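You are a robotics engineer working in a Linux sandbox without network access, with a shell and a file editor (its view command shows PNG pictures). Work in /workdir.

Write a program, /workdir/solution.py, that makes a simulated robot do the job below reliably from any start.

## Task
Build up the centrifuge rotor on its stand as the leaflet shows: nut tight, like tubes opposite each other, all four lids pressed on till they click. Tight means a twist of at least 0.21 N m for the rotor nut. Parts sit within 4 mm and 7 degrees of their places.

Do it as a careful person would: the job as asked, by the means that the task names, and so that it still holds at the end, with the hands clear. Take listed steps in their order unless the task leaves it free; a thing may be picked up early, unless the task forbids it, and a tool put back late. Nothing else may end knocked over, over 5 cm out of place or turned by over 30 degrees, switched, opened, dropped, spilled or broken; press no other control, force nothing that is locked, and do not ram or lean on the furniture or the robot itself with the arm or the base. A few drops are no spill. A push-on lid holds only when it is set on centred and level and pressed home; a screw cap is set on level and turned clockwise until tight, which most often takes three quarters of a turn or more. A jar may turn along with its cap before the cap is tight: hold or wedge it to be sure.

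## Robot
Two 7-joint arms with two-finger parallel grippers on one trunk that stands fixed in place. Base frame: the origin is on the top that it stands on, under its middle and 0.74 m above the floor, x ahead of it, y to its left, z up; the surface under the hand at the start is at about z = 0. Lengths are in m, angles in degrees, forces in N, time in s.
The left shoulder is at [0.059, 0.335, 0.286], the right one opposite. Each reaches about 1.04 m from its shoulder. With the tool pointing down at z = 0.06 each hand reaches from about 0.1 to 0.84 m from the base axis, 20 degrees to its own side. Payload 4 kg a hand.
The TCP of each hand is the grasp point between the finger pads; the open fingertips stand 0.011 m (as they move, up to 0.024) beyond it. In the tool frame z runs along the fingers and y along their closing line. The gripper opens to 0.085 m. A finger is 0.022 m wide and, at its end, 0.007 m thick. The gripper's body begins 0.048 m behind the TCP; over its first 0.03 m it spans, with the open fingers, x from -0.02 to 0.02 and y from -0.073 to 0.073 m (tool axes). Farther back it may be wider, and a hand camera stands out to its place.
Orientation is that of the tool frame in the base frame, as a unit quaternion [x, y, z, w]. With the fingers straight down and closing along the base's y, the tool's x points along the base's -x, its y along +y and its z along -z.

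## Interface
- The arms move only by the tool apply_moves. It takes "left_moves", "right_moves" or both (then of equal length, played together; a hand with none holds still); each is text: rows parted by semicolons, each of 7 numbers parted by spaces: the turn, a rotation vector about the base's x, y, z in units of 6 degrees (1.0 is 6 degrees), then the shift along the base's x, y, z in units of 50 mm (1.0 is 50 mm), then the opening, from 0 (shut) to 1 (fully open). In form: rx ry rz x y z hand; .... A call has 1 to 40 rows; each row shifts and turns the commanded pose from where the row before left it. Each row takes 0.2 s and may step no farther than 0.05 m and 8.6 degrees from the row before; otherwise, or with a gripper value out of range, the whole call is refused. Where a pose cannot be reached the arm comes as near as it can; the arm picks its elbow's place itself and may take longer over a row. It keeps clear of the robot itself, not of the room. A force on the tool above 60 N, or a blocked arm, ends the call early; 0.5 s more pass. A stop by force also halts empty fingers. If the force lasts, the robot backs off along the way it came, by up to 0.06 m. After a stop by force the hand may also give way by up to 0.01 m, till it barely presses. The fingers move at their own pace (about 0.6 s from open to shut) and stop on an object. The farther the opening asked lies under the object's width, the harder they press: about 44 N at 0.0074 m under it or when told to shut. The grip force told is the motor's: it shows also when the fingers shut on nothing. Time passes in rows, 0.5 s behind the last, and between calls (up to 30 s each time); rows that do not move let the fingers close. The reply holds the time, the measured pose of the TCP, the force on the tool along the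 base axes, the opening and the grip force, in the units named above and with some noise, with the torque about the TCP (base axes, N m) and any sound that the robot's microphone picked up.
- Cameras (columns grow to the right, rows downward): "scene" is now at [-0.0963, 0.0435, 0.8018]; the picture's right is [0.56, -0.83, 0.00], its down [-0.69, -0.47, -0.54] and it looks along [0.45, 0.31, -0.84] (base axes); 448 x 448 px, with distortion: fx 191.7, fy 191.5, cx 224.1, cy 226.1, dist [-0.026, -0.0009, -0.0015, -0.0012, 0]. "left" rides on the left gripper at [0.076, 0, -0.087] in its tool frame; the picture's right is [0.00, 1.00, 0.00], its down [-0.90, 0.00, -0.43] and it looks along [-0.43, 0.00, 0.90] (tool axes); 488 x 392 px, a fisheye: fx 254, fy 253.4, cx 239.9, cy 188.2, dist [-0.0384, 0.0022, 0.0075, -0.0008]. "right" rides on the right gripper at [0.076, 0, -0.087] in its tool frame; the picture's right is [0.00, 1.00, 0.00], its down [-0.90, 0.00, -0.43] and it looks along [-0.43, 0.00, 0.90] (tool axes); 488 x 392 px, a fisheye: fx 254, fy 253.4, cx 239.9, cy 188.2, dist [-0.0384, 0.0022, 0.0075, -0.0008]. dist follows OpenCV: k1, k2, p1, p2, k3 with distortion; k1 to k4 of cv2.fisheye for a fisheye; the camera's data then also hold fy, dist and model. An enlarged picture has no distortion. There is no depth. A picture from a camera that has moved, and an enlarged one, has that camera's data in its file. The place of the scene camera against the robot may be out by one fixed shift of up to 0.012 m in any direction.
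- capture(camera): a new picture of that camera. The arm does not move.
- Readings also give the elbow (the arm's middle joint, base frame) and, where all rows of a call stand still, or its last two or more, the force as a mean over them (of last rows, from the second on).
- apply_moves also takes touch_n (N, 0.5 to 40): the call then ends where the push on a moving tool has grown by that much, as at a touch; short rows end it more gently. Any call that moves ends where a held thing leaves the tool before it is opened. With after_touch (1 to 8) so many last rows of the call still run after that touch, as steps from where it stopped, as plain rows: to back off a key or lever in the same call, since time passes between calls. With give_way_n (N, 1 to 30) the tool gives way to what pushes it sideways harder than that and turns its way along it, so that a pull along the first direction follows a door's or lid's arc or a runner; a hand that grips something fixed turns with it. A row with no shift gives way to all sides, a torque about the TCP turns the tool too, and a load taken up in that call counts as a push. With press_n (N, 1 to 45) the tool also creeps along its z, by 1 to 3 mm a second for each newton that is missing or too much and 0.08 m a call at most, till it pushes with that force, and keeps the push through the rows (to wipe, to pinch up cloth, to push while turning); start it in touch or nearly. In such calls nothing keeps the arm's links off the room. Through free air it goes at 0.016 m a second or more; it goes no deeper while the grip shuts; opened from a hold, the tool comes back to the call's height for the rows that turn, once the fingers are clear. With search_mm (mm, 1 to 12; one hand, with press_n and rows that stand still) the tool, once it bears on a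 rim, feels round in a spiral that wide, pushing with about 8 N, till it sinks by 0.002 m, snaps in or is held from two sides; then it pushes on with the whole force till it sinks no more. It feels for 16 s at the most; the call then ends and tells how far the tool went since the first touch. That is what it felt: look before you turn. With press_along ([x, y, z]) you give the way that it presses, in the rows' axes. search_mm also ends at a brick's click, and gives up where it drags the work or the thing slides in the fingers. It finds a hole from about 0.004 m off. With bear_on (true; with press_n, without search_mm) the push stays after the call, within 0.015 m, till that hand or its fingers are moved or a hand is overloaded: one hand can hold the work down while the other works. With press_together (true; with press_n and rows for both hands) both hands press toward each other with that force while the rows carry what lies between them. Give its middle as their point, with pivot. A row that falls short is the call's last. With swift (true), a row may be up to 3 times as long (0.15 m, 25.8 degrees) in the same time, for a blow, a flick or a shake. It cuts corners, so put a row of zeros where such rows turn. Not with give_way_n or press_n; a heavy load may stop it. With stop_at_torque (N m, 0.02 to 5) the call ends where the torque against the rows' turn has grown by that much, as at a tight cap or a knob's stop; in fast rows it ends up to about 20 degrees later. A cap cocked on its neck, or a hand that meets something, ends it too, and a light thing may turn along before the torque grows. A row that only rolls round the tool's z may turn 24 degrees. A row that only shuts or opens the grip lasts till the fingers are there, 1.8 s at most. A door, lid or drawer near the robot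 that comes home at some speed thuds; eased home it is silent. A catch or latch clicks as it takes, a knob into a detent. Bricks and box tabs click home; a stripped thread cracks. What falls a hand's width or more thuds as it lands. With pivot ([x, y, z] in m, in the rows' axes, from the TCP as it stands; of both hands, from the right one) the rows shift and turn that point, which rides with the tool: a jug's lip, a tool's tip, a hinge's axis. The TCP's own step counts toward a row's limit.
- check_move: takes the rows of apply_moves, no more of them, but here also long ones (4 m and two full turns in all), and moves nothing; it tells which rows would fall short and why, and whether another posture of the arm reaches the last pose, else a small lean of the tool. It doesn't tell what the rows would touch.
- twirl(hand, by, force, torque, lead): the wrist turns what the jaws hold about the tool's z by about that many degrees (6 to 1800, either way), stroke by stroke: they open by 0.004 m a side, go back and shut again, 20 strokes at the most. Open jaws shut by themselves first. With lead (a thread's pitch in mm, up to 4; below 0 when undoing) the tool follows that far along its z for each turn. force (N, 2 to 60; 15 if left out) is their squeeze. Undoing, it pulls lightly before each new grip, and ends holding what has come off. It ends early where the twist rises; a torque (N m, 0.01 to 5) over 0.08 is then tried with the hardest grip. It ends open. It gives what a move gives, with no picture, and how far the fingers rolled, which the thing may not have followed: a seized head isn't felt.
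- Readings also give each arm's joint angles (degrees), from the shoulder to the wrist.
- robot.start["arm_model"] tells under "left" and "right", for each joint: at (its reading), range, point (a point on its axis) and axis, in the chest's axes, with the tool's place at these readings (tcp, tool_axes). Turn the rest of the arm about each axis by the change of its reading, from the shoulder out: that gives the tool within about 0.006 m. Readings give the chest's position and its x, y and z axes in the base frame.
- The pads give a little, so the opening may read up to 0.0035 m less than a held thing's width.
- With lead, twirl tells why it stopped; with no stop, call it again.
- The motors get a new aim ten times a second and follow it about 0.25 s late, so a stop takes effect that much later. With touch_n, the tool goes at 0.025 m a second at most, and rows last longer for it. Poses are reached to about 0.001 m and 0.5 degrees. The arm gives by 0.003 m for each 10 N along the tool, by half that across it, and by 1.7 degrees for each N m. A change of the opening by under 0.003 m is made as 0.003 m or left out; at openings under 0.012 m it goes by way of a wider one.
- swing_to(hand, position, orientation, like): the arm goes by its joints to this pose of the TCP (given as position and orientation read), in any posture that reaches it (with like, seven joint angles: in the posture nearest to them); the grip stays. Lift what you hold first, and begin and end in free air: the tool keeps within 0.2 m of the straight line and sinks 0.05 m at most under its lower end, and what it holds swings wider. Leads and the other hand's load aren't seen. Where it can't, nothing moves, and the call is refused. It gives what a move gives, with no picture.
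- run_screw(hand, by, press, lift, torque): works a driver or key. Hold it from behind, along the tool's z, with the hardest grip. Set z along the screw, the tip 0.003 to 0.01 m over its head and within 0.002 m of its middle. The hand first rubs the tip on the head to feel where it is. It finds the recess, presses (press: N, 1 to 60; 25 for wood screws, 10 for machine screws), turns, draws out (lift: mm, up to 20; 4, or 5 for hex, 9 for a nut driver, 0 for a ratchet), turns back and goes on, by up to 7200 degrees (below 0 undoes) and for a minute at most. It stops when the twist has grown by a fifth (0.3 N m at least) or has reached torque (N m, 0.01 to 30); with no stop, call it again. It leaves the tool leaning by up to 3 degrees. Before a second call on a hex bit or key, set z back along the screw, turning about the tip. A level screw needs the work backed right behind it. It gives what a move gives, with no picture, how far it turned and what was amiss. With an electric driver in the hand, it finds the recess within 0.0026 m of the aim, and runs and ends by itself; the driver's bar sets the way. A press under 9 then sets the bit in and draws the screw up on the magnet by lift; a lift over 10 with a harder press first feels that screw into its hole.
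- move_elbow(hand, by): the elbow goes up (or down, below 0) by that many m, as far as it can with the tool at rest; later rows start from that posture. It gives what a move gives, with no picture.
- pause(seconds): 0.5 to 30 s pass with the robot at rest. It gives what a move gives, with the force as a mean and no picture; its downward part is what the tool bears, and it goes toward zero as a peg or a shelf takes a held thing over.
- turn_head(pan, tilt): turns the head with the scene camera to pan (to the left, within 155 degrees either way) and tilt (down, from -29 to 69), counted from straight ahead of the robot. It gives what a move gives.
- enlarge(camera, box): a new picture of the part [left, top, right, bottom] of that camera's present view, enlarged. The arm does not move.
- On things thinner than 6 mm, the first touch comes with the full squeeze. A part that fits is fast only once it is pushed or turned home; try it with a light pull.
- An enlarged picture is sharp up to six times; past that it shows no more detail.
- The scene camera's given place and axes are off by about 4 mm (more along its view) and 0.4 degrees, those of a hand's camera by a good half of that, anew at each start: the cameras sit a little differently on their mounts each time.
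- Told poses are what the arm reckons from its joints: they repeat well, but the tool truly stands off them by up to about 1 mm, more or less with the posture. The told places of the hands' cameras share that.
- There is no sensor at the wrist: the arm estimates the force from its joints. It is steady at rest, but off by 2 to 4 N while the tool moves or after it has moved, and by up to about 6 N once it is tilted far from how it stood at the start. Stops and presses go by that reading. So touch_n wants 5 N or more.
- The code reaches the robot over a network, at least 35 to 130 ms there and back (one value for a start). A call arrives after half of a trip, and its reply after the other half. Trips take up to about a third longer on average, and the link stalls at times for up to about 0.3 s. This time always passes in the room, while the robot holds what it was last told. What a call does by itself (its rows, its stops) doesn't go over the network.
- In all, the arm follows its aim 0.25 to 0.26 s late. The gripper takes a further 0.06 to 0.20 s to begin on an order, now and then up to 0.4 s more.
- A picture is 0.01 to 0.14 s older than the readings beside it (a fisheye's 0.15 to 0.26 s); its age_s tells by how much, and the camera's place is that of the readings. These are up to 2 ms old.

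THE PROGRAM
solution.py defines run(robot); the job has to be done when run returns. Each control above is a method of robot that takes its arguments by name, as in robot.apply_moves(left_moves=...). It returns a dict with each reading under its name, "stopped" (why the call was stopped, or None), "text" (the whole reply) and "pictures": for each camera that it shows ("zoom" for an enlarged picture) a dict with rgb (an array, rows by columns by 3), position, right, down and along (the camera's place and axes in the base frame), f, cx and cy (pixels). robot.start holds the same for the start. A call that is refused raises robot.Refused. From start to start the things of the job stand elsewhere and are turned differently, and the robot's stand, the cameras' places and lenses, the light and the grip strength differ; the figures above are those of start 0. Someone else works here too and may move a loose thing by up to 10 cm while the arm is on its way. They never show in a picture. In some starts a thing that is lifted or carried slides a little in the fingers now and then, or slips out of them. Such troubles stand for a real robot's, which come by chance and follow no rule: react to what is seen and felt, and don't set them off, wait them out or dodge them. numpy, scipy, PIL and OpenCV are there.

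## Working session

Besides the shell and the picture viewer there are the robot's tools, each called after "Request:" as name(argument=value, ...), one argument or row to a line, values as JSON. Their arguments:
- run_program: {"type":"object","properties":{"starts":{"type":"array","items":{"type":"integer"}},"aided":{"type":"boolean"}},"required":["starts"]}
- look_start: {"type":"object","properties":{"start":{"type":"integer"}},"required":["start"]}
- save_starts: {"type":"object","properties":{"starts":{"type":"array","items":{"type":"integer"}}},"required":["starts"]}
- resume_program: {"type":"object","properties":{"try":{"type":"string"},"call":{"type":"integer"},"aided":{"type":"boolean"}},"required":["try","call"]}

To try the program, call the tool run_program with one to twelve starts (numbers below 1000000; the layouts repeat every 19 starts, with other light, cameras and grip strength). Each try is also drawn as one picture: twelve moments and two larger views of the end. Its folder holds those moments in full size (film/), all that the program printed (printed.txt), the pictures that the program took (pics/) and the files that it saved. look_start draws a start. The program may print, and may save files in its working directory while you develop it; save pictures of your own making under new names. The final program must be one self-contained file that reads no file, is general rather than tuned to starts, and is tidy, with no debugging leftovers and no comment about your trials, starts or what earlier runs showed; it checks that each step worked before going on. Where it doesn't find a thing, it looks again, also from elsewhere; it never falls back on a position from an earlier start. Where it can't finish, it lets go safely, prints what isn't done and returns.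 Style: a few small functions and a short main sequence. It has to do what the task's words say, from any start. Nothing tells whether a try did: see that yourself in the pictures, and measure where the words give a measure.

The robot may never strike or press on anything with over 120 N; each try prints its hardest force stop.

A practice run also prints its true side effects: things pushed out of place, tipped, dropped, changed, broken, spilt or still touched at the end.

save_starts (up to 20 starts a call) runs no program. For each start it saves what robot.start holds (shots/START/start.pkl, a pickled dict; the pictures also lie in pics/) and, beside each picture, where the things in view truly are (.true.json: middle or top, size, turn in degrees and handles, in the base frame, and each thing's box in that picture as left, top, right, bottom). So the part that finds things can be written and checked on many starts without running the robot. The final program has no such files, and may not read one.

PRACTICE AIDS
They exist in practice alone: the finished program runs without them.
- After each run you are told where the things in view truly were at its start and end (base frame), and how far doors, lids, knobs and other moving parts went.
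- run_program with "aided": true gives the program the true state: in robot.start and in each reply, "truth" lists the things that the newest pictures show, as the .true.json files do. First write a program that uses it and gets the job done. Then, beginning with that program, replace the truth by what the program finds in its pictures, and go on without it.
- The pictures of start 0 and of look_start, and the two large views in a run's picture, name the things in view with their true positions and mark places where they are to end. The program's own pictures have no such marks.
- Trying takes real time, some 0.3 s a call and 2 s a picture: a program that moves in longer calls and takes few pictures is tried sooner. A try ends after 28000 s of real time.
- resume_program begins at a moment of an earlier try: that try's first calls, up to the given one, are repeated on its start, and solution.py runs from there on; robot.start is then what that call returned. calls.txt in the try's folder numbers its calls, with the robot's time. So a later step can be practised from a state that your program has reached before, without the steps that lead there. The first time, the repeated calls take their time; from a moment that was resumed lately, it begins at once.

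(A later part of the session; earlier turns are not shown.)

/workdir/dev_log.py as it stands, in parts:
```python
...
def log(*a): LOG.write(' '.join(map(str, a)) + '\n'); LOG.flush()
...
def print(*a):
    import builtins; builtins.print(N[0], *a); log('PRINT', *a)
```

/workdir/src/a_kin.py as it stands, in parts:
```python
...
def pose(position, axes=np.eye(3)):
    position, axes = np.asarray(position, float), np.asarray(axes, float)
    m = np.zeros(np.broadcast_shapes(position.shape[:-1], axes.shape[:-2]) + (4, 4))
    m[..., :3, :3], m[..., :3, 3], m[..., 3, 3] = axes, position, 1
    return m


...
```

```bash
cd /workdir; cat > seg.py <<'E'
import sys,re
run,a,b=sys.argv[1],int(sys.argv[2]),int(sys.argv[3]); on=False; prev=None
for l in open(f'runs/{run}/log.txt'):
    m=re.match(r'\s*(\d+) ',l)
    if m: on=a<=int(m.group(1))<=b
    l=l.rstrip().replace("stopped in row","STOP").replace("the force on the tool changed by as much as was asked","force")
    l=re.sub(r"; the commanded pose.*","",l); l=re.sub(r't=[\d.]+/\d+ ','',l)
    if on and l[:40]!=prev: print(l[:int(sys.argv[4]) if len(sys.argv)>4 else 170])
    prev=l[:40]
E
python seg.py 025_start57 78 100; echo; python seg.py 025_start62 82 96; echo; python seg.py 025_start58 212 252; echo;  python seg.py 025_start58 452 470
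```

```text
78 apply  p=[338.4 564.3 24.8] F=[1.5 1.1 1.4] w=31.7
79 apply  p=[477.4 422.9 195.4] F=[1.2 0.8 0.5] w=31.7
80 apply  p=[556.4 362.7 194.5] F=[0.0 0.1 1.1] w=31.7
   81 fit yoke score 0.55 foot [588.4 310.7 61.0] d=[0.1 -0.2 0.0][0.0 0.0 0.0] truth-fit [-1.4 -0.7 0.0] tilt 0
   82 fit nut held score 0.48 foot [556.9 362.3 170.0] d=[0.8 -0.2 0.3][-0.0 0.4 -0.0] truth-fit [-0.9 -0.3 0.0] tilt 0
83 apply  p=[587.7 311.5 194.1] F=[0.2 0.1 0.4] w=31.7
84 apply {'touch_n': 10} p=[587.5 311.4 148.4] F=[1.1 0.4 0.8] w=31.7
   85 fit nut held score 0.47 foot [588.2 311.1 123.8] d=[-0.2 -0.1 -0.1][-0.0 -0.4 0.0] truth-fit [-0.2 -0.1 0.2] tilt 1
86 apply {'touch_n': 10} p=[588.1 310.6 140.8] F=[1.4 0.4 1.1] w=31.7
87 apply {'touch_n': 10} p=[587.7 311.1 134.2] F=[1.3 0.6 1.3] w=31.4  ["STOP 2 (left hand): force
PRINT Looking again: the nut did not go in
88 apply  p=[587.1 310.7 275.0] F=[0.8 -0.6 0.9] w=31.4
89 apply  p=[586.2 314.5 309.5] F=[0.0 0.1 0.8] w=31.4
90 apply  p=[534.7 338.8 194.4] F=[1.0 -0.5 0.5] w=31.4
   91 fit yoke score 0.55 foot [588.7 310.8 61.0] d=[0.3 0.1 0.0][0.0 0.0 -0.1] truth-fit [-1.7 -0.8 0.0] tilt 0
   92 fit nut held score 0.50 foot [534.8 339.0 171.2] d=[-0.7 0.1 1.4][0.0 -5.8 -0.0] truth-fit [-0.6 -0.6 -0.2] tilt 6
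93 apply  p=[587.1 311.2 193.1] F=[0.4 -0.1 0.0] w=31.4
94 apply {'touch_n': 10} p=[586.5 311.6 146.9] F=[0.6 0.2 1.5] w=31.4
   95 fit nut held score 0.48 foot [588.6 310.9 123.7] d=[0.2 -0.1 -0.2][0.0 0.6 -0.0] truth-fit [-0.6 0.1 -0.7] tilt 1
96 apply {'touch_n': 10} p=[586.7 311.8 139.9] F=[1.9 2.0 1.4] w=31.4
97 apply {'touch_n': 10} p=[586.1 311.9 128.3] F=[0.7 0.1 1.8] w=31.4  ["STOP 2 (left hand): force
98 apply  p=[586.1 311.9 128.3] F=[0.9 0.2 1.3] w=43.9
99 apply  p=[585.6 311.9 268.5] F=[-0.1 0.2 1.2] w=43.9
100 apply  p=[580.0 315.2 309.6] F=[-0.8 0.6 0.6] w=43.9

   82 fit nut held score 0.57 foot [584.8 274.9 169.2] d=[-0.6 0.4 0.3][0.0 0.6 0.0] truth-fit [-0.8 -0.8 -0.2] tilt 0
83 apply  p=[610.6 329.7 193.8] F=[1.6 0.1 1.3] w=31.8
84 apply {'touch_n': 10} p=[610.6 328.8 148.1] F=[1.1 -1.1 0.8] w=31.8
   85 fit nut held score 0.56 foot [611.2 329.1 124.3] d=[-0.2 0.1 0.3][-0.0 0.1 0.0] truth-fit [-0.2 -1.2 -0.3] tilt 1
86 apply {'touch_n': 10} p=[610.4 328.9 140.3] F=[0.2 2.1 0.6] w=31.8
87 apply {'touch_n': 10} p=[611.4 328.5 134.0] F=[-1.5 -0.2 0.6] w=31.8  ["STOP 2 (left hand): force
PRINT Looking again: the nut did not go in
88 apply  p=[610.9 328.4 274.0] F=[-0.4 0.6 2.3] w=31.8
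89 apply  p=[611.6 328.9 309.8] F=[0.2 -0.7 0.1] w=31.8
90 apply  p=[552.5 316.5 193.3] F=[-0.9 -0.2 0.9] w=31.8
   91 fit yoke score 0.59 foot [611.5 329.1 61.0] d=[0.1 -0.3 0.0][0.0 0.0 -0.0] truth-fit [-0.5 -1.1 0.0] tilt 0
   92 fit nut held score 0.50 foot [553.5 316.8 169.3] d=[-0.3 -0.3 -0.2][-0.0 0.0 -0.0] truth-fit [-0.5 -0.7 -0.3] tilt 1
93 apply  p=[610.3 329.1 194.4] F=[1.2 -1.0 -0.1] w=31.8
94 apply {'touch_n': 10} p=[610.5 329.0 147.6] F=[-0.8 0.9 0.9] w=31.8
   95 fit nut held score 0.44 foot [611.4 328.8 123.7] d=[0.2 0.4 0.0][0.0 -0.0 -0.0] truth-fit [-0.4 -0.8 0.3] tilt 1
96 apply {'touch_n': 10} p=[611.0 329.6 140.3] F=[0.0 0.9 1.0] w=31.8

   212 fit bucket score 0.50 foot [141.4 195.2 0.0] d=[-0.6 -0.3 0.0][0.0 0.0 -0.1] truth-fit [-0.4 0.8 0.0] tilt 0
213 apply  p=[144.5 193.3 116.2] F=[1.0 0.2 -1.7] w=66.3
214 apply {'touch_n': 8} p=[144.0 192.8 77.7] F=[-1.0 -1.1 -2.4] w=66.3
   215 fit bucket score 0.51 foot [141.2 195.4 0.4] d=[-0.3 0.1 0.4][0.0 0.0 -0.0] truth-fit [-0.2 0.6 -0.4] tilt 0
216 apply  p=[144.0 192.8 77.8] F=[-0.8 -1.2 -2.1] w=53.6
217 apply  p=[371.5 233.2 248.0] F=[1.6 -0.3 -2.8] w=53.6
218 apply  p=[514.9 202.0 247.8] F=[-0.5 -0.9 -3.5] w=53.6
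   219 fit yoke score 0.50 foot [541.3 267.0 61.0] d=[0.3 0.0 0.0][0.0 0.0 0.1] truth-fit [-0.3 0.0 0.0] tilt 0
   220 fit bucket held score 0.47 foot [510.3 202.4 170.0] d=[1.1 0.3 0.0][-0.0 0.1 0.2] truth-fit [0.7 0.6 -0.0] tilt 0
221 apply  p=[575.5 194.2 247.6] F=[0.3 -0.1 -1.8] w=53.6
222 apply {'touch_n': 10} p=[576.4 194.7 164.9] F=[0.2 -1.0 -2.9] w=53.3
   223 fit bucket held score 0.49 foot [571.6 194.9 86.9] d=[0.4 0.2 -0.2][-0.0 0.5 1.5] truth-fit [0.5 1.0 0.1] tilt 1
   223 fit bucket held score 0.48 foot [571.7 194.9 86.9] d=[0.3 0.2 -0.2][0.0 0.4 2.0] truth-fit [0.5 1.0 0.1] tilt 1
224 apply {'touch_n': 10} p=[576.2 194.7 157.1] F=[1.2 -1.9 -4.5] w=53.3
225 apply {'touch_n': 10} p=[575.9 194.0 110.4] F=[-1.1 -1.4 -1.1] w=53.3  ["STOP 3 (left hand): force
PRINT Looking again: the bucket did not go in
226 apply  p=[576.6 194.8 250.2] F=[0.4 -0.1 -3.5] w=53.3
227 apply  p=[587.5 191.9 284.3] F=[1.3 0.5 -4.0] w=53.3
228 apply  p=[586.7 192.1 288.5] F=[0.9 0.1 -4.0] w=53.3
229 apply  p=[585.2 192.5 291.8] F=[0.0 -1.1 -2.5] w=53.3
230 swing  p=[517.3 204.4 310.0] F=[1.7 -1.3 -1.5] w=53.3 q=[14, 39, 0, 53, -2, 108, -5]
231 apply  p=[517.0 204.0 247.7] F=[1.3 -1.3 -3.2] w=53.3
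   232 fit yoke score 0.50 foot [541.2 266.4 61.0] d=[-0.3 -0.5 0.0][0.0 0.0 -0.0] truth-fit [-0.2 0.6 0.0] tilt 0
   233 fit bucket held score 0.47 foot [512.4 204.4 169.9] d=[-1.1 0.0 0.1][0.0 -0.4 1.6] truth-fit [0.3 0.7 0.1] tilt 1
   233 fit bucket held score 0.48 foot [512.4 204.4 169.9] d=[-1.1 0.0 0.1][0.0 -0.4 1.4] truth-fit [0.3 0.7 0.1] tilt 1
234 apply  p=[575.3 194.0 247.8] F=[0.7 -1.0 -3.3] w=53.3
235 apply {'touch_n': 10} p=[575.1 193.7 165.7] F=[1.0 -0.1 -2.1] w=53.3
   236 fit bucket held score 0.50 foot [570.8 194.4 87.7] d=[0.8 -0.3 -0.1][-0.0 0.6 -1.0] truth-fit [0.4 0.5 0.3] tilt 1
   236 fit bucket held score 0.49 foot [571.0 194.4 87.8] d=[0.9 -0.3 -0.1][-0.0 0.7 -1.2] truth-fit [0.4 0.5 0.2] tilt 1
237 apply {'touch_n': 10} p=[576.5 193.3 156.3] F=[-1.4 -0.4 -3.1] w=53.3
238 apply {'touch_n': 10} p=[575.6 193.8 109.5] F=[1.5 -0.4 -2.4] w=53.3  ["STOP 3 (left hand): force
PRINT Looking again: the bucket did not go in
239 apply  p=[576.3 194.0 250.3] F=[2.8 -0.2 -2.7] w=53.3
240 apply  p=[589.1 191.8 290.8] F=[1.9 0.3 -3.5] w=53.3
241 apply  p=[588.8 192.1 295.7] F=[2.2 0.8 -3.1] w=53.3
242 apply  p=[587.5 192.2 299.2] F=[1.0 -0.1 -3.1] w=53.3
243 swing  p=[516.6 203.4 310.5] F=[2.5 -0.5 -2.9] w=53.3 q=[14, 39, 0, 52, -1, 108, -5]
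244 apply  p=[517.1 203.8 247.6] F=[1.0 -0.5 -1.1] w=53.3
   245 fit yoke score 0.50 foot [541.3 266.6 61.0] d=[0.1 0.2 0.0][0.0 0.0 0.0] truth-fit [-0.3 0.4 0.0] tilt 0
   246 fit bucket held score 0.47 foot [512.7 204.4 169.7] d=[0.1 0.1 0.0][-0.0 0.3 -0.0] truth-fit [0.6 0.5 0.3] tilt 1
247 apply  p=[576.6 194.6 247.1] F=[0.2 -0.6 -2.8] w=53.3
248 apply {'touch_n': 10} p=[575.3 193.3 164.8] F=[-0.1 -0.3 -1.1] w=53.3
   249 fit bucket held score 0.50 foot [570.5 194.0 86.7] d=[-0.3 -0.1 -0.3][0.0 0.1 -0.1] truth-fit [0.5 -0.0 0.3] tilt 1
250 apply {'touch_n': 10} p=[576.4 193.7 157.5] F=[0.3 0.8 -0.9] w=53.3
251 apply {'touch_n': 10} p=[575.9 194.2 91.2] F=[-1.3 1.0 4.6] w=53.3
252 apply  p=[575.9 194.3 91.2] F=[0.5 0.7 0.0] w=66.3

452 apply  p=[189.8 274.9 115.8] F=[0.7 1.1 1.0] w=33.5
453 apply  p=[389.7 270.5 286.3] F=[0.6 0.6 -1.5] w=33.5
454 apply  p=[551.2 285.1 286.7] F=[2.2 0.2 -1.1] w=33.5
   455 fit wide adapter score 0.58 foot [572.3 194.9 17.0] d=[-0.2 0.2 0.0][0.0 0.0 0.0] truth-fit [-0.3 0.1 0.0] tilt 0
   456 fit wide tube held score 0.49 foot [550.1 287.3 170.5] d=[0.2 0.5 -0.1][-0.0 -4.3 -0.0] truth-fit [0.8 -4.1 0.2] tilt 0
457 apply  p=[571.6 200.7 285.2] F=[1.3 0.1 -0.4] w=33.5
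458 apply {'touch_n': 10} p=[571.2 201.3 233.3] F=[3.0 1.3 -1.3] w=33.5
   459 fit wide tube held score 0.47 foot [572.8 194.4 117.7] d=[0.2 0.1 0.4][0.0 0.1 0.0] truth-fit [0.4 -3.8 0.8] tilt 5
   459 fit wide tube held score 0.48 foot [574.2 188.3 118.2] d=[-0.3 0.1 0.8][0.0 3.3 -0.0] truth-fit [-0.3 -0.8 0.4] tilt 5
460 apply {'touch_n': 10} p=[570.8 201.0 224.4] F=[1.8 0.8 -1.3] w=33.5
461 apply {'touch_n': 10} p=[571.4 200.6 219.5] F=[2.9 1.5 1.6] w=33.5  ["STOP 1 (left hand): force
PRINT Looking again: the wide tube did not go in
462 apply  p=[570.6 200.7 309.4] F=[1.6 -0.3 -0.1] w=33.5
463 apply  p=[533.0 287.8 286.3] F=[2.0 0.6 -0.7] w=33.5
   464 fit wide adapter score 0.52 foot [573.3 193.2 17.0] d=[1.8 -0.7 0.0][0.0 0.0 -0.0] truth-fit [-1.3 2.8 1.0] tilt 4
   465 fit wide tube held score 0.48 foot [537.4 277.8 170.9] d=[-0.2 -0.2 0.2][0.0 2.7 -0.0] truth-fit [0.7 -1.1 -0.4] tilt 4
466 apply  p=[571.2 198.5 285.2] F=[3.0 -0.8 1.0] w=33.5
467 apply {'touch_n': 10} p=[570.7 199.2 232.9] F=[2.5 -0.3 -1.3] w=33.5
   468 fit wide tube held score 0.45 foot [573.2 193.8 117.0] d=[-0.3 -0.1 -0.1][0.0 -0.0 -0.0] truth-fit [0.8 -0.7 0.5] tilt 1
469 apply {'touch_n': 10} p=[570.8 199.1 224.5] F=[0.6 -1.5 -0.3] w=33.5
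470 apply {'touch_n': 10} p=[571.1 199.3 137.1] F=[-0.6 0.1 8.0] w=33.5
```

```bash
cd /workdir; python seg.py 025_start59 208 236; echo; python seg.py 025_start59 615 640; echo; python seg.py 025_start60 205 250
```

```text
208 apply  p=[194.3 335.6 309.6] F=[1.2 1.4 0.9] w=85.1
209 swing  p=[198.4 408.9 310.1] F=[1.2 -0.4 0.6] w=85.1 q=[-117, 27, -75, 112, -6, 93, 132]
210 apply  p=[192.8 342.4 217.0] F=[0.6 0.9 1.3] w=85.1
   212 fit bucket score 0.62 foot [191.8 335.5 0.0] d=[-0.3 0.4 0.0][0.0 0.0 0.9] truth-fit [0.2 0.5 0.0] tilt 0
213 apply  p=[192.6 342.6 114.5] F=[1.5 -0.1 1.0] w=66.3
214 apply {'touch_n': 8} p=[192.1 342.7 77.8] F=[2.0 0.2 1.5] w=66.3
   215 fit bucket score 0.65 foot [191.9 335.8 0.5] d=[0.3 -0.1 0.5][0.0 0.0 -0.0] truth-fit [0.1 0.2 -0.5] tilt 0
216 apply  p=[192.1 342.9 77.8] F=[2.2 0.2 1.6] w=53.2
217 apply  p=[424.2 334.3 247.9] F=[-0.2 0.1 -1.4] w=53.2
218 apply  p=[424.4 334.4 309.8] F=[1.3 -0.2 -2.2] w=53.2
219 REFUSED swing_to was refused: it found no way there; nothing moved
PRINT Looking again: swing_to was refused: it found no way there; nothing moved
220 REFUSED swing_to was refused: it found no way there; nothing moved
PRINT Looking again: swing_to was refused: it found no way there; nothing moved
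221 REFUSED swing_to was refused: it found no way there; nothing moved
PRINT Looking again: swing_to was refused: it found no way there; nothing moved
222 swing  p=[388.4 617.0 310.1] F=[1.9 -1.5 -2.7] w=53.2 q=[-66, 33, -1, 77, -35, 98, 129]
223 apply  p=[422.4 559.9 217.1] F=[0.2 -1.2 -2.0] w=53.2
224 apply {'touch_n': 8} p=[421.7 561.8 77.6] F=[1.4 0.3 1.1] w=53.2  ["STOP 7 (left hand): force
225 apply  p=[421.7 561.8 77.5] F=[1.4 0.2 1.1] w=66.3
226 apply  p=[421.2 561.6 217.4] F=[1.2 0.1 -0.5] w=66.3
227 apply  p=[389.4 618.8 309.8] F=[1.2 0.6 -0.6] w=66.3
228 apply  p=[389.6 618.5 309.8] F=[1.1 0.7 -0.6] w=85.1
229 swing  p=[154.8 150.2 336.2] F=[1.3 -0.5 0.2] w=85.1 q=[79, -18, -4, 117, 14, 79, -85]
232 swing  p=[374.7 150.0 335.6] F=[0.2 1.4 1.1] w=85.1 q=[41, -1, 4, 104, 10, 65, -40]
235 swing  p=[594.8 150.0 336.2] F=[0.6 -1.1 0.9] w=85.1 q=[22, 25, 2, 71, 5, 70, -22]

   616 fit lid score 0.55 foot [1026.7 350.1 0.0] d=[-0.8 1.1 0.0][0.0 0.0 0.0]
617 apply  p=[1017.3 352.0 93.2] F=[1.4 0.5 -1.7] w=68.4
618 apply {'touch_n': 8} p=[1018.6 351.5 51.3] F=[0.5 1.1 -0.8] w=68.4
   619 fit lid score 0.54 foot [1027.0 350.2 0.2] d=[0.3 0.1 0.2][0.0 0.0 0.0]
620 apply  p=[1018.6 351.4 51.0] F=[0.3 1.5 -0.8] w=55.7
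621 apply  p=[758.7 332.7 221.8] F=[-0.3 1.4 -1.6] w=55.7
622 apply  p=[758.9 332.2 310.5] F=[-0.9 -0.1 -1.1] w=55.7
623 REFUSED swing_to was refused: it found no way there; nothing moved
PRINT Looking again: swing_to was refused: it found no way there; nothing moved
624 REFUSED swing_to was refused: it found no way there; nothing moved
PRINT Looking again: swing_to was refused: it found no way there; nothing moved
625 REFUSED swing_to was refused: it found no way there; nothing moved
PRINT Looking again: swing_to was refused: it found no way there; nothing moved
626 swing  p=[357.2 634.9 309.7] F=[1.9 1.2 -0.8] w=55.7 q=[-89, 37, -24, 82, -33, 92, 124]
627 apply  p=[418.6 559.7 190.9] F=[0.1 1.8 -0.4] w=55.7
628 apply {'touch_n': 8} p=[420.3 560.3 51.5] F=[1.0 0.1 1.2] w=55.7  ["STOP 7 (left hand): force
629 apply  p=[420.3 560.3 51.5] F=[1.2 0.0 0.7] w=68.4
630 apply  p=[419.7 560.4 191.5] F=[-0.1 1.1 -1.0] w=68.4
631 apply  p=[357.9 634.2 309.9] F=[1.1 0.1 -2.3] w=68.4
632 apply  p=[358.0 634.1 309.8] F=[1.0 -0.1 -2.3] w=85.1
633 swing  p=[154.4 149.7 336.0] F=[0.4 -0.1 0.3] w=85.1 q=[80, -18, -3, 117, 14, 79, -86]
636 swing  p=[374.5 150.6 336.0] F=[-0.3 -0.5 0.4] w=85.1 q=[40, -1, 3, 104, 10, 66, -40]
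639 swing  p=[594.9 150.7 335.4] F=[0.7 -1.1 -1.1] w=85.1 q=[22, 25, 2, 71, 5, 70, -22]

205 apply  p=[573.9 234.9 219.4] F=[1.4 1.9 1.5] w=85.3
   206 fit bucket 2v score 0.55 foot [529.0 265.7 14.3] d=[0.0 -0.8 1.3][0.0 0.0 -0.1] truth-fit [0.0 0.3 -1.3] tilt 0
207 apply  p=[573.5 235.3 310.7] F=[1.2 1.5 0.8] w=85.3
PLAN bucket direct at [162.5 326.5 40.0] tilt 0 yaw 170 pitch 30 roll 0
208 swing  p=[212.4 317.7 309.6] F=[1.7 1.5 0.5] w=85.3 q=[84, 22, 101, 113, -6, 98, -147]
209 apply  p=[168.6 325.2 218.6] F=[1.3 0.1 -0.2] w=85.3
   210 fit bucket score 0.60 foot [162.3 324.2 0.0] d=[-0.2 -2.3 0.0][0.0 0.0 -89.5] truth-fit [-0.3 0.8 0.0] tilt 0
PLAN bucket direct at [162.3 324.2 40.0] tilt 0 yaw 91 pitch 50 roll 0
211 apply  p=[168.8 326.2 247.7] F=[1.1 1.0 -0.2] w=85.3
212 apply  p=[168.6 326.1 247.6] F=[1.2 1.0 -0.1] w=85.3
213 swing  p=[163.5 244.7 310.3] F=[4.9 -1.1 0.9] w=85.3 q=[127, 23, 74, 116, 10, 96, -139]
214 apply  p=[162.0 311.9 221.7] F=[3.8 -1.0 1.9] w=85.3
PRINT Looking again: the hand fell short (None)
215 apply  p=[161.9 311.6 231.2] F=[4.9 -1.6 1.0] w=85.3
216 apply  p=[162.0 311.6 231.2] F=[4.9 -1.8 1.2] w=85.3
217 apply  p=[162.0 311.6 231.2] F=[4.8 -1.7 1.2] w=85.3
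218 apply  p=[162.0 311.6 231.2] F=[5.0 -1.7 1.1] w=85.3
219 apply  p=[162.0 311.6 231.2] F=[4.8 -1.7 1.1] w=85.3
220 swing  p=[154.3 149.6 336.4] F=[1.7 2.2 1.3] w=85.3 q=[84, -18, -1, 117, 15, 80, -87]
223 swing  p=[374.9 150.0 335.9] F=[3.2 0.9 1.7] w=85.3 q=[41, -1, 4, 104, 10, 66, -40]
226 swing  p=[594.8 150.2 335.9] F=[2.0 0.6 1.1] w=85.3 q=[22, 25, 1, 71, 5, 70, -22]
229 swing  p=[757.3 150.0 322.8] F=[0.8 1.9 1.7] w=85.3 q=[18, 42, 1, 47, 7, 67, -19]
232 swing  p=[785.7 450.0 330.5] F=[2.3 1.1 1.6] w=85.3 q=[-11, 50, 0, 28, -3, 82, 11]
235 swing  p=[594.2 449.5 336.6] F=[1.7 0.8 2.7] w=85.3 q=[-16, 22, -2, 76, -3, 68, 15]
238 swing  p=[374.3 450.3 336.3] F=[3.7 1.9 1.7] w=85.3 q=[-26, -6, 2, 109, -7, 64, 30]
241 swing  p=[154.5 449.7 336.0] F=[2.3 2.0 1.6] w=85.3 q=[-78, -28, 2, 122, -14, 83, 82]
STOCK [('stand', '[602.3 292.0]', 0.86), ('rack', '[405.0 236.5]', 0.41), ('bucket', '[162.5 326.5]', 0.54), ('narrow adapter', '[697.5 459.0]', 0.64), ('narrow adapter',
PLAN bucket direct at [162.3 324.2 40.0] tilt 0 yaw 91 pitch 50 roll 0
244 swing  p=[163.3 244.7 309.9] F=[3.3 -1.0 0.1] w=85.3 q=[127, 22, 73, 116, 10, 96, -140]
245 apply  p=[162.5 311.4 222.4] F=[3.4 -2.5 1.3] w=85.3
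PRINT Looking again: the hand fell short (None)
246 apply  p=[162.2 311.3 231.7] F=[4.6 -1.5 -0.2] w=85.3
247 apply  p=[162.2 311.3 231.7] F=[4.5 -1.6 -0.4] w=85.3
248 apply  p=[162.2 311.3 231.7] F=[4.5 -1.5 -0.5] w=85.3
249 apply  p=[162.2 311.3 231.7] F=[4.6 -1.5 -0.4] w=85.3
250 apply  p=[162.2 311.3 231.6] F=[4.5 -1.4 -0.3] w=85.3
```

```bash
cd /workdir; python seg.py 025_start60 395 470 | grep -v "^[0-9]* swing  p=\[[0-9.]* \(1[45][0-9]\|4[45][0-9]\)\.. 3[23]" | head -70; echo ......; python seg.py 025_start60 560 625
```

```text
395 apply  p=[162.0 313.5 219.5] F=[4.5 -3.7 1.2] w=85.3
   396 fit bucket score 0.63 foot [161.2 323.1 0.0] d=[0.2 -0.6 0.0][0.0 0.0 0.0] truth-fit [0.8 1.9 0.0] tilt 0
397 apply  p=[162.1 313.1 219.8] F=[4.4 -3.4 1.0] w=66.4
PRINT Looking again: the hand fell short (None)
398 apply  p=[162.1 312.8 254.9] F=[3.5 -1.2 1.5] w=66.4
399 apply  p=[162.0 312.9 254.8] F=[3.3 -1.3 1.7] w=66.4
400 apply  p=[162.0 312.9 254.8] F=[3.6 -1.3 1.7] w=66.4
401 apply  p=[162.0 312.9 254.8] F=[3.6 -1.1 1.5] w=66.4
402 apply  p=[162.3 312.6 254.6] F=[5.1 -1.2 0.9] w=85.3
STOCK [('stand', '[602.3 292.0]', 0.86), ('rack', '[407.5 236.5]', 0.42), ('bucket', '[162.5 324.0]', 0.52), ('narrow adapter', '[697.5 459.0]', 0.63), ('narrow adapter',
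PLAN bucket direct at [161.2 323.1 40.0] tilt 0 yaw 91 pitch 50 roll 0
427 swing  p=[163.0 243.6 309.9] F=[4.7 -2.6 0.3] w=85.3 q=[126, 23, 73, 116, 9, 97, -140]
428 apply  p=[161.3 312.0 221.3] F=[3.8 -2.0 3.1] w=85.3
   429 fit bucket score 0.61 foot [161.4 323.1 0.0] d=[0.0 0.2 0.0][0.0 0.0 -0.0] truth-fit [0.6 1.9 0.0] tilt 0
PLAN bucket direct at [161.4 323.1 40.0] tilt 0 yaw -169 pitch 30 roll 0
430 apply  p=[161.5 311.5 230.2] F=[3.5 -1.7 1.5] w=85.3
431 apply  p=[161.5 311.5 230.0] F=[3.6 -1.8 1.5] w=85.3
432 swing  p=[206.1 331.3 309.7] F=[0.9 1.5 -1.5] w=85.3 q=[-75, 15, -82, 111, 4, 96, 158]
433 apply  p=[165.6 324.3 231.4] F=[1.4 0.5 -0.2] w=85.3
   434 fit bucket score 0.59 foot [162.2 324.1 0.0] d=[-1.0 0.8 0.0][0.0 0.0 -0.5] truth-fit [-0.2 0.9 0.0] tilt 0
435 apply  p=[166.6 325.6 129.7] F=[-0.5 1.7 -0.6] w=66.4
436 apply {'touch_n': 8} p=[167.7 324.5 90.5] F=[2.7 2.0 -0.2] w=66.4
   437 fit bucket score 0.55 foot [161.5 324.2 0.2] d=[-0.1 -0.7 0.2][0.0 0.0 0.0] truth-fit [0.5 0.8 -0.2] tilt 0
438 apply  p=[167.7 324.6 90.7] F=[2.7 1.7 0.7] w=52.7
439 apply  p=[433.1 304.9 260.6] F=[2.4 2.0 -2.3] w=52.7
440 apply  p=[433.2 304.5 310.5] F=[0.3 2.1 -2.4] w=52.7
441 swing  p=[595.3 272.4 309.5] F=[2.8 -0.2 0.7] w=52.7 q=[17, 18, -1, 92, 28, 53, -62]
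442 apply  p=[595.0 272.5 261.4] F=[2.8 0.1 0.3] w=52.7
   443 fit yoke score 0.45 foot [601.7 292.1 61.0] d=[0.2 -0.2 0.0][0.0 0.0 -0.0] truth-fit [1.3 -0.1 -0.0] tilt 0
   444 fit bucket held score 0.53 foot [599.5 274.7 169.9] d=[0.6 0.3 -0.8][0.0 0.0 0.4] truth-fit [0.5 0.3 0.1] tilt 0
   444 fit bucket held score 0.52 foot [599.5 274.7 170.0] d=[0.6 0.3 -0.7][-0.0 -0.0 0.4] truth-fit [0.5 0.3 0.0] tilt 0
445 apply  p=[671.4 317.1 260.6] F=[2.4 -2.5 -0.8] w=52.7
446 apply {'touch_n': 10} p=[670.5 315.9 179.0] F=[3.4 -0.4 2.3] w=52.7
   447 fit bucket held score 0.53 foot [674.5 318.1 88.1] d=[0.0 -0.1 0.6][-0.0 0.0 -3.2] truth-fit [0.3 -0.1 -0.1] tilt 0
   447 fit bucket held score 0.52 foot [674.5 318.1 88.2] d=[0.1 -0.1 0.6][-0.0 -0.0 -0.6] truth-fit [0.4 -0.1 -0.2] tilt 0
448 apply {'touch_n': 10} p=[671.0 316.4 170.2] F=[2.7 2.1 1.5] w=52.7
449 apply {'touch_n': 10} p=[671.7 315.7 103.1] F=[2.6 0.6 6.7] w=52.7
450 apply  p=[671.6 315.7 103.0] F=[2.5 0.6 2.2] w=66.4
451 apply  p=[670.7 316.2 240.1] F=[3.1 0.9 4.7] w=66.4
452 apply  p=[643.4 297.4 309.7] F=[3.0 0.4 3.2] w=66.4
453 swing  p=[675.3 318.4 310.0] F=[1.9 1.1 0.2] w=66.4 q=[1, 46, 0, 36, 0, 98, -11]
454 apply  p=[637.1 358.2 220.3] F=[1.5 0.9 2.1] w=85.3
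456 apply  p=[653.9 268.8 219.5] F=[1.1 1.5 2.2] w=85.3
   457 fit bucket 2v score 0.52 foot [675.8 317.9 13.6] d=[-0.9 -0.5 0.6][0.0 0.0 0.8] truth-fit [0.2 0.1 -0.6] tilt 0
458 apply  p=[653.7 269.1 310.3] F=[1.1 1.1 1.9] w=85.3
PLAN narrow adapter direct at [697.5 459.0 44.0] tilt 0 yaw 10 pitch 5 roll 0
459 swing  p=[689.8 458.2 309.8] F=[-0.4 1.4 2.4] w=85.3 q=[-12, 47, 0, 36, -1, 93, 2]
460 apply  p=[696.7 458.4 227.7] F=[0.0 1.4 2.3] w=85.3
   462 fit narrow adapter score 0.66 foot [698.3 457.6 0.0] d=[0.8 -1.4 0.0][0.0 0.0 0.0] truth-fit [0.7 0.4 0.0] tilt 0
463 apply  p=[696.6 457.3 122.9] F=[1.6 1.8 2.9] w=55.2
464 apply {'touch_n': 8} p=[697.8 457.7 88.2] F=[0.0 1.4 1.7] w=55.2
   465 fit narrow adapter score 0.54 foot [698.5 457.7 0.3] d=[0.2 0.2 0.3][0.0 0.0 0.0] truth-fit [0.5 0.3 -0.3] tilt 0
466 apply  p=[697.9 457.7 88.7] F=[-0.1 1.4 2.2] w=42.8
467 apply  p=[682.4 431.9 258.8] F=[1.8 0.5 0.1] w=42.8
468 apply  p=[516.6 376.4 258.3] F=[1.7 -0.4 2.4] w=42.8
   469 fit bucket score 0.59 foot [577.3 365.4 13.0] d=[-0.1 -0.2 0.0][0.0 0.0 -0.0] truth-fit [0.7 0.6 0.0] tilt 0
   470 fit narrow adapter held score 0.55 foot [517.1 375.8 169.8] d=[-0.6 0.8 0.2][-0.0 -0.2 0.0] truth-fit [0.7 0.3 0.2] tilt 0
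......
560 apply  p=[621.9 313.0 220.1] F=[2.7 -0.5 1.2] w=84.8
   561 fit wide adapter 2v score 0.41 foot [676.5 316.5 20.4] d=[1.8 0.1 3.4][0.0 0.0 0.0] truth-fit [-0.5 0.5 -3.4] tilt 0
   561 fit wide adapter 2v score 0.42 foot [671.3 315.1 20.2] d=[1.7 0.4 -7.0][-3.6 -0.4 -0.0] truth-fit [2.0 1.1 -3.1] tilt 0
562 apply  p=[622.3 313.2 219.8] F=[2.1 -0.4 0.6] w=0.0
563 apply  p=[676.2 316.2 147.1] F=[2.2 1.5 1.9] w=0.0
564 apply {'touch_n': 6} p=[676.4 316.1 117.2] F=[0.9 1.0 1.3] w=0.0
565 apply  p=[676.4 317.1 115.2] F=[0.7 0.8 -0.3] w=0.0
566 apply  p=[677.1 315.9 111.9] F=[0.0 2.3 0.5] w=0.0
567 apply  p=[676.0 316.6 108.8] F=[-1.5 0.9 2.0] w=0.0
568 apply  p=[676.6 316.8 105.8] F=[-0.7 1.2 1.8] w=0.0
569 apply  p=[676.6 316.7 102.5] F=[0.2 2.4 1.8] w=0.0
570 apply  p=[676.2 316.3 99.2] F=[0.8 1.9 1.7] w=0.0
571 apply  p=[676.6 316.5 96.9] F=[0.8 0.9 2.7] w=0.0
572 apply  p=[677.1 316.4 94.0] F=[1.7 0.9 4.0] w=0.0
573 apply  p=[676.2 316.6 92.2] F=[1.4 2.3 5.9] w=0.0
574 apply  p=[676.9 317.0 90.4] F=[0.4 2.5 7.6] w=0.0
575 apply  p=[677.3 317.0 90.1] F=[-0.3 3.4 10.6] w=0.0
576 apply  p=[677.2 317.1 90.1] F=[-0.8 3.9 15.0] w=0.0
577 apply  p=[676.9 316.9 89.9] F=[-1.5 4.2 19.3] w=0.0
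578 apply  p=[676.9 316.8 89.8] F=[-1.9 4.5 22.8] w=0.0
579 apply  p=[677.1 316.1 117.2] F=[0.1 3.0 0.4] w=0.0
580 apply  p=[677.6 315.7 147.7] F=[0.5 2.2 -0.1] w=0.0
581 apply  p=[677.0 315.5 287.5] F=[0.5 0.8 0.4] w=0.0
582 apply  p=[677.6 316.0 310.2] F=[1.0 1.6 0.8] w=0.0
583 swing  p=[676.0 318.3 309.8] F=[1.0 0.7 -0.4] w=0.0 q=[1, 46, 1, 36, -1, 98, 30]
584 apply  p=[672.4 372.7 219.5] F=[0.0 1.6 -0.5] w=0.0
586 apply  p=[627.3 293.7 220.5] F=[2.2 1.6 0.9] w=0.0
   587 fit wide adapter 2v score 0.21 foot [680.0 317.8 16.1] d=[1.2 3.8 -0.9][0.0 0.0 0.0]
PRINT Looking again: the wide adapter is not home
588 apply  p=[627.3 293.5 310.1] F=[2.0 1.9 1.1] w=0.0
589 swing  p=[676.5 318.7 308.7] F=[1.6 -0.1 0.5] w=0.0 q=[1, 47, 1, 35, -1, 98, 9]
590 apply  p=[653.2 367.6 221.4] F=[1.7 1.2 -0.6] w=0.0
592 apply  p=[639.9 278.6 220.4] F=[1.2 1.3 -1.1] w=0.0
   593 fit wide adapter 2v score 0.21 foot [678.4 317.9 13.4] d=[0.8 2.2 -3.6][0.0 0.0 0.0]
   593 fit wide adapter 2v score 0.23 foot [651.8 300.8 22.6] d=[1.0 4.1 -10.9][-20.7 -8.1 -0.0]
594 apply  p=[639.5 279.4 309.8] F=[0.2 1.5 2.7] w=0.0
595 apply  p=[639.4 279.2 309.3] F=[0.9 0.9 1.2] w=0.0
596 swing  p=[154.6 149.8 335.9] F=[2.5 1.2 2.5] w=0.0 q=[80, -18, -3, 117, 14, 79, -86]
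599 swing  p=[374.7 149.8 335.8] F=[3.0 1.6 1.1] w=0.0 q=[40, -1, 2, 104, 10, 65, -40]
602 swing  p=[595.1 149.8 335.7] F=[2.1 0.0 2.5] w=0.0 q=[22, 25, 2, 71, 5, 71, -22]
605 swing  p=[757.0 149.1 322.2] F=[1.5 0.2 2.2] w=0.0 q=[18, 42, 1, 48, 7, 67, -19]
608 swing  p=[785.5 450.3 330.2] F=[1.3 0.0 2.8] w=0.0 q=[-11, 50, 0, 27, -3, 83, 11]
611 swing  p=[594.4 449.9 335.8] F=[2.0 0.4 1.9] w=0.0 q=[-16, 22, -2, 75, -3, 68, 15]
614 swing  p=[374.5 450.5 336.4] F=[2.5 1.8 2.5] w=0.0 q=[-26, -6, 2, 109, -8, 64, 30]
617 swing  p=[154.6 449.8 335.8] F=[1.0 1.8 1.5] w=0.0 q=[-78, -28, 2, 122, -14, 83, 82]
STOCK [('stand', '[602.3 292.0]', 0.86), ('rack', '[405.0 236.5]', 0.45), ('narrow tube', '[372.5 274.0]', 0.32), ('narrow tube', '[437.5 269.0]', 0.27), ('wide tube', '[
EXAMINE [65.0 -296.0 0.0] ['wide adapter']
620 REFUSED swing_to was refused: it found no way there; nothing moved
PRINT Looking again: swing_to was refused: it found no way there; nothing moved
621 swing  p=[675.8 317.9 309.1] F=[1.0 0.7 1.2] w=0.0 q=[1, 47, 1, 35, -1, 98, -1]
622 apply  p=[645.9 363.8 220.2] F=[1.4 0.9 0.7] w=0.0
624 apply  p=[645.4 273.2 220.0] F=[1.1 1.0 1.2] w=0.0
   625 fit wide adapter 2v score 0.22 foot [678.0 318.5 12.7] d=[0.2 1.9 -4.3][0.0 0.0 0.0]
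   625 fit wide adapter 2v score 0.21 foot [656.6 295.8 21.3] d=[-0.3 3.5 -12.0][-17.7 -12.8 0.0]
```

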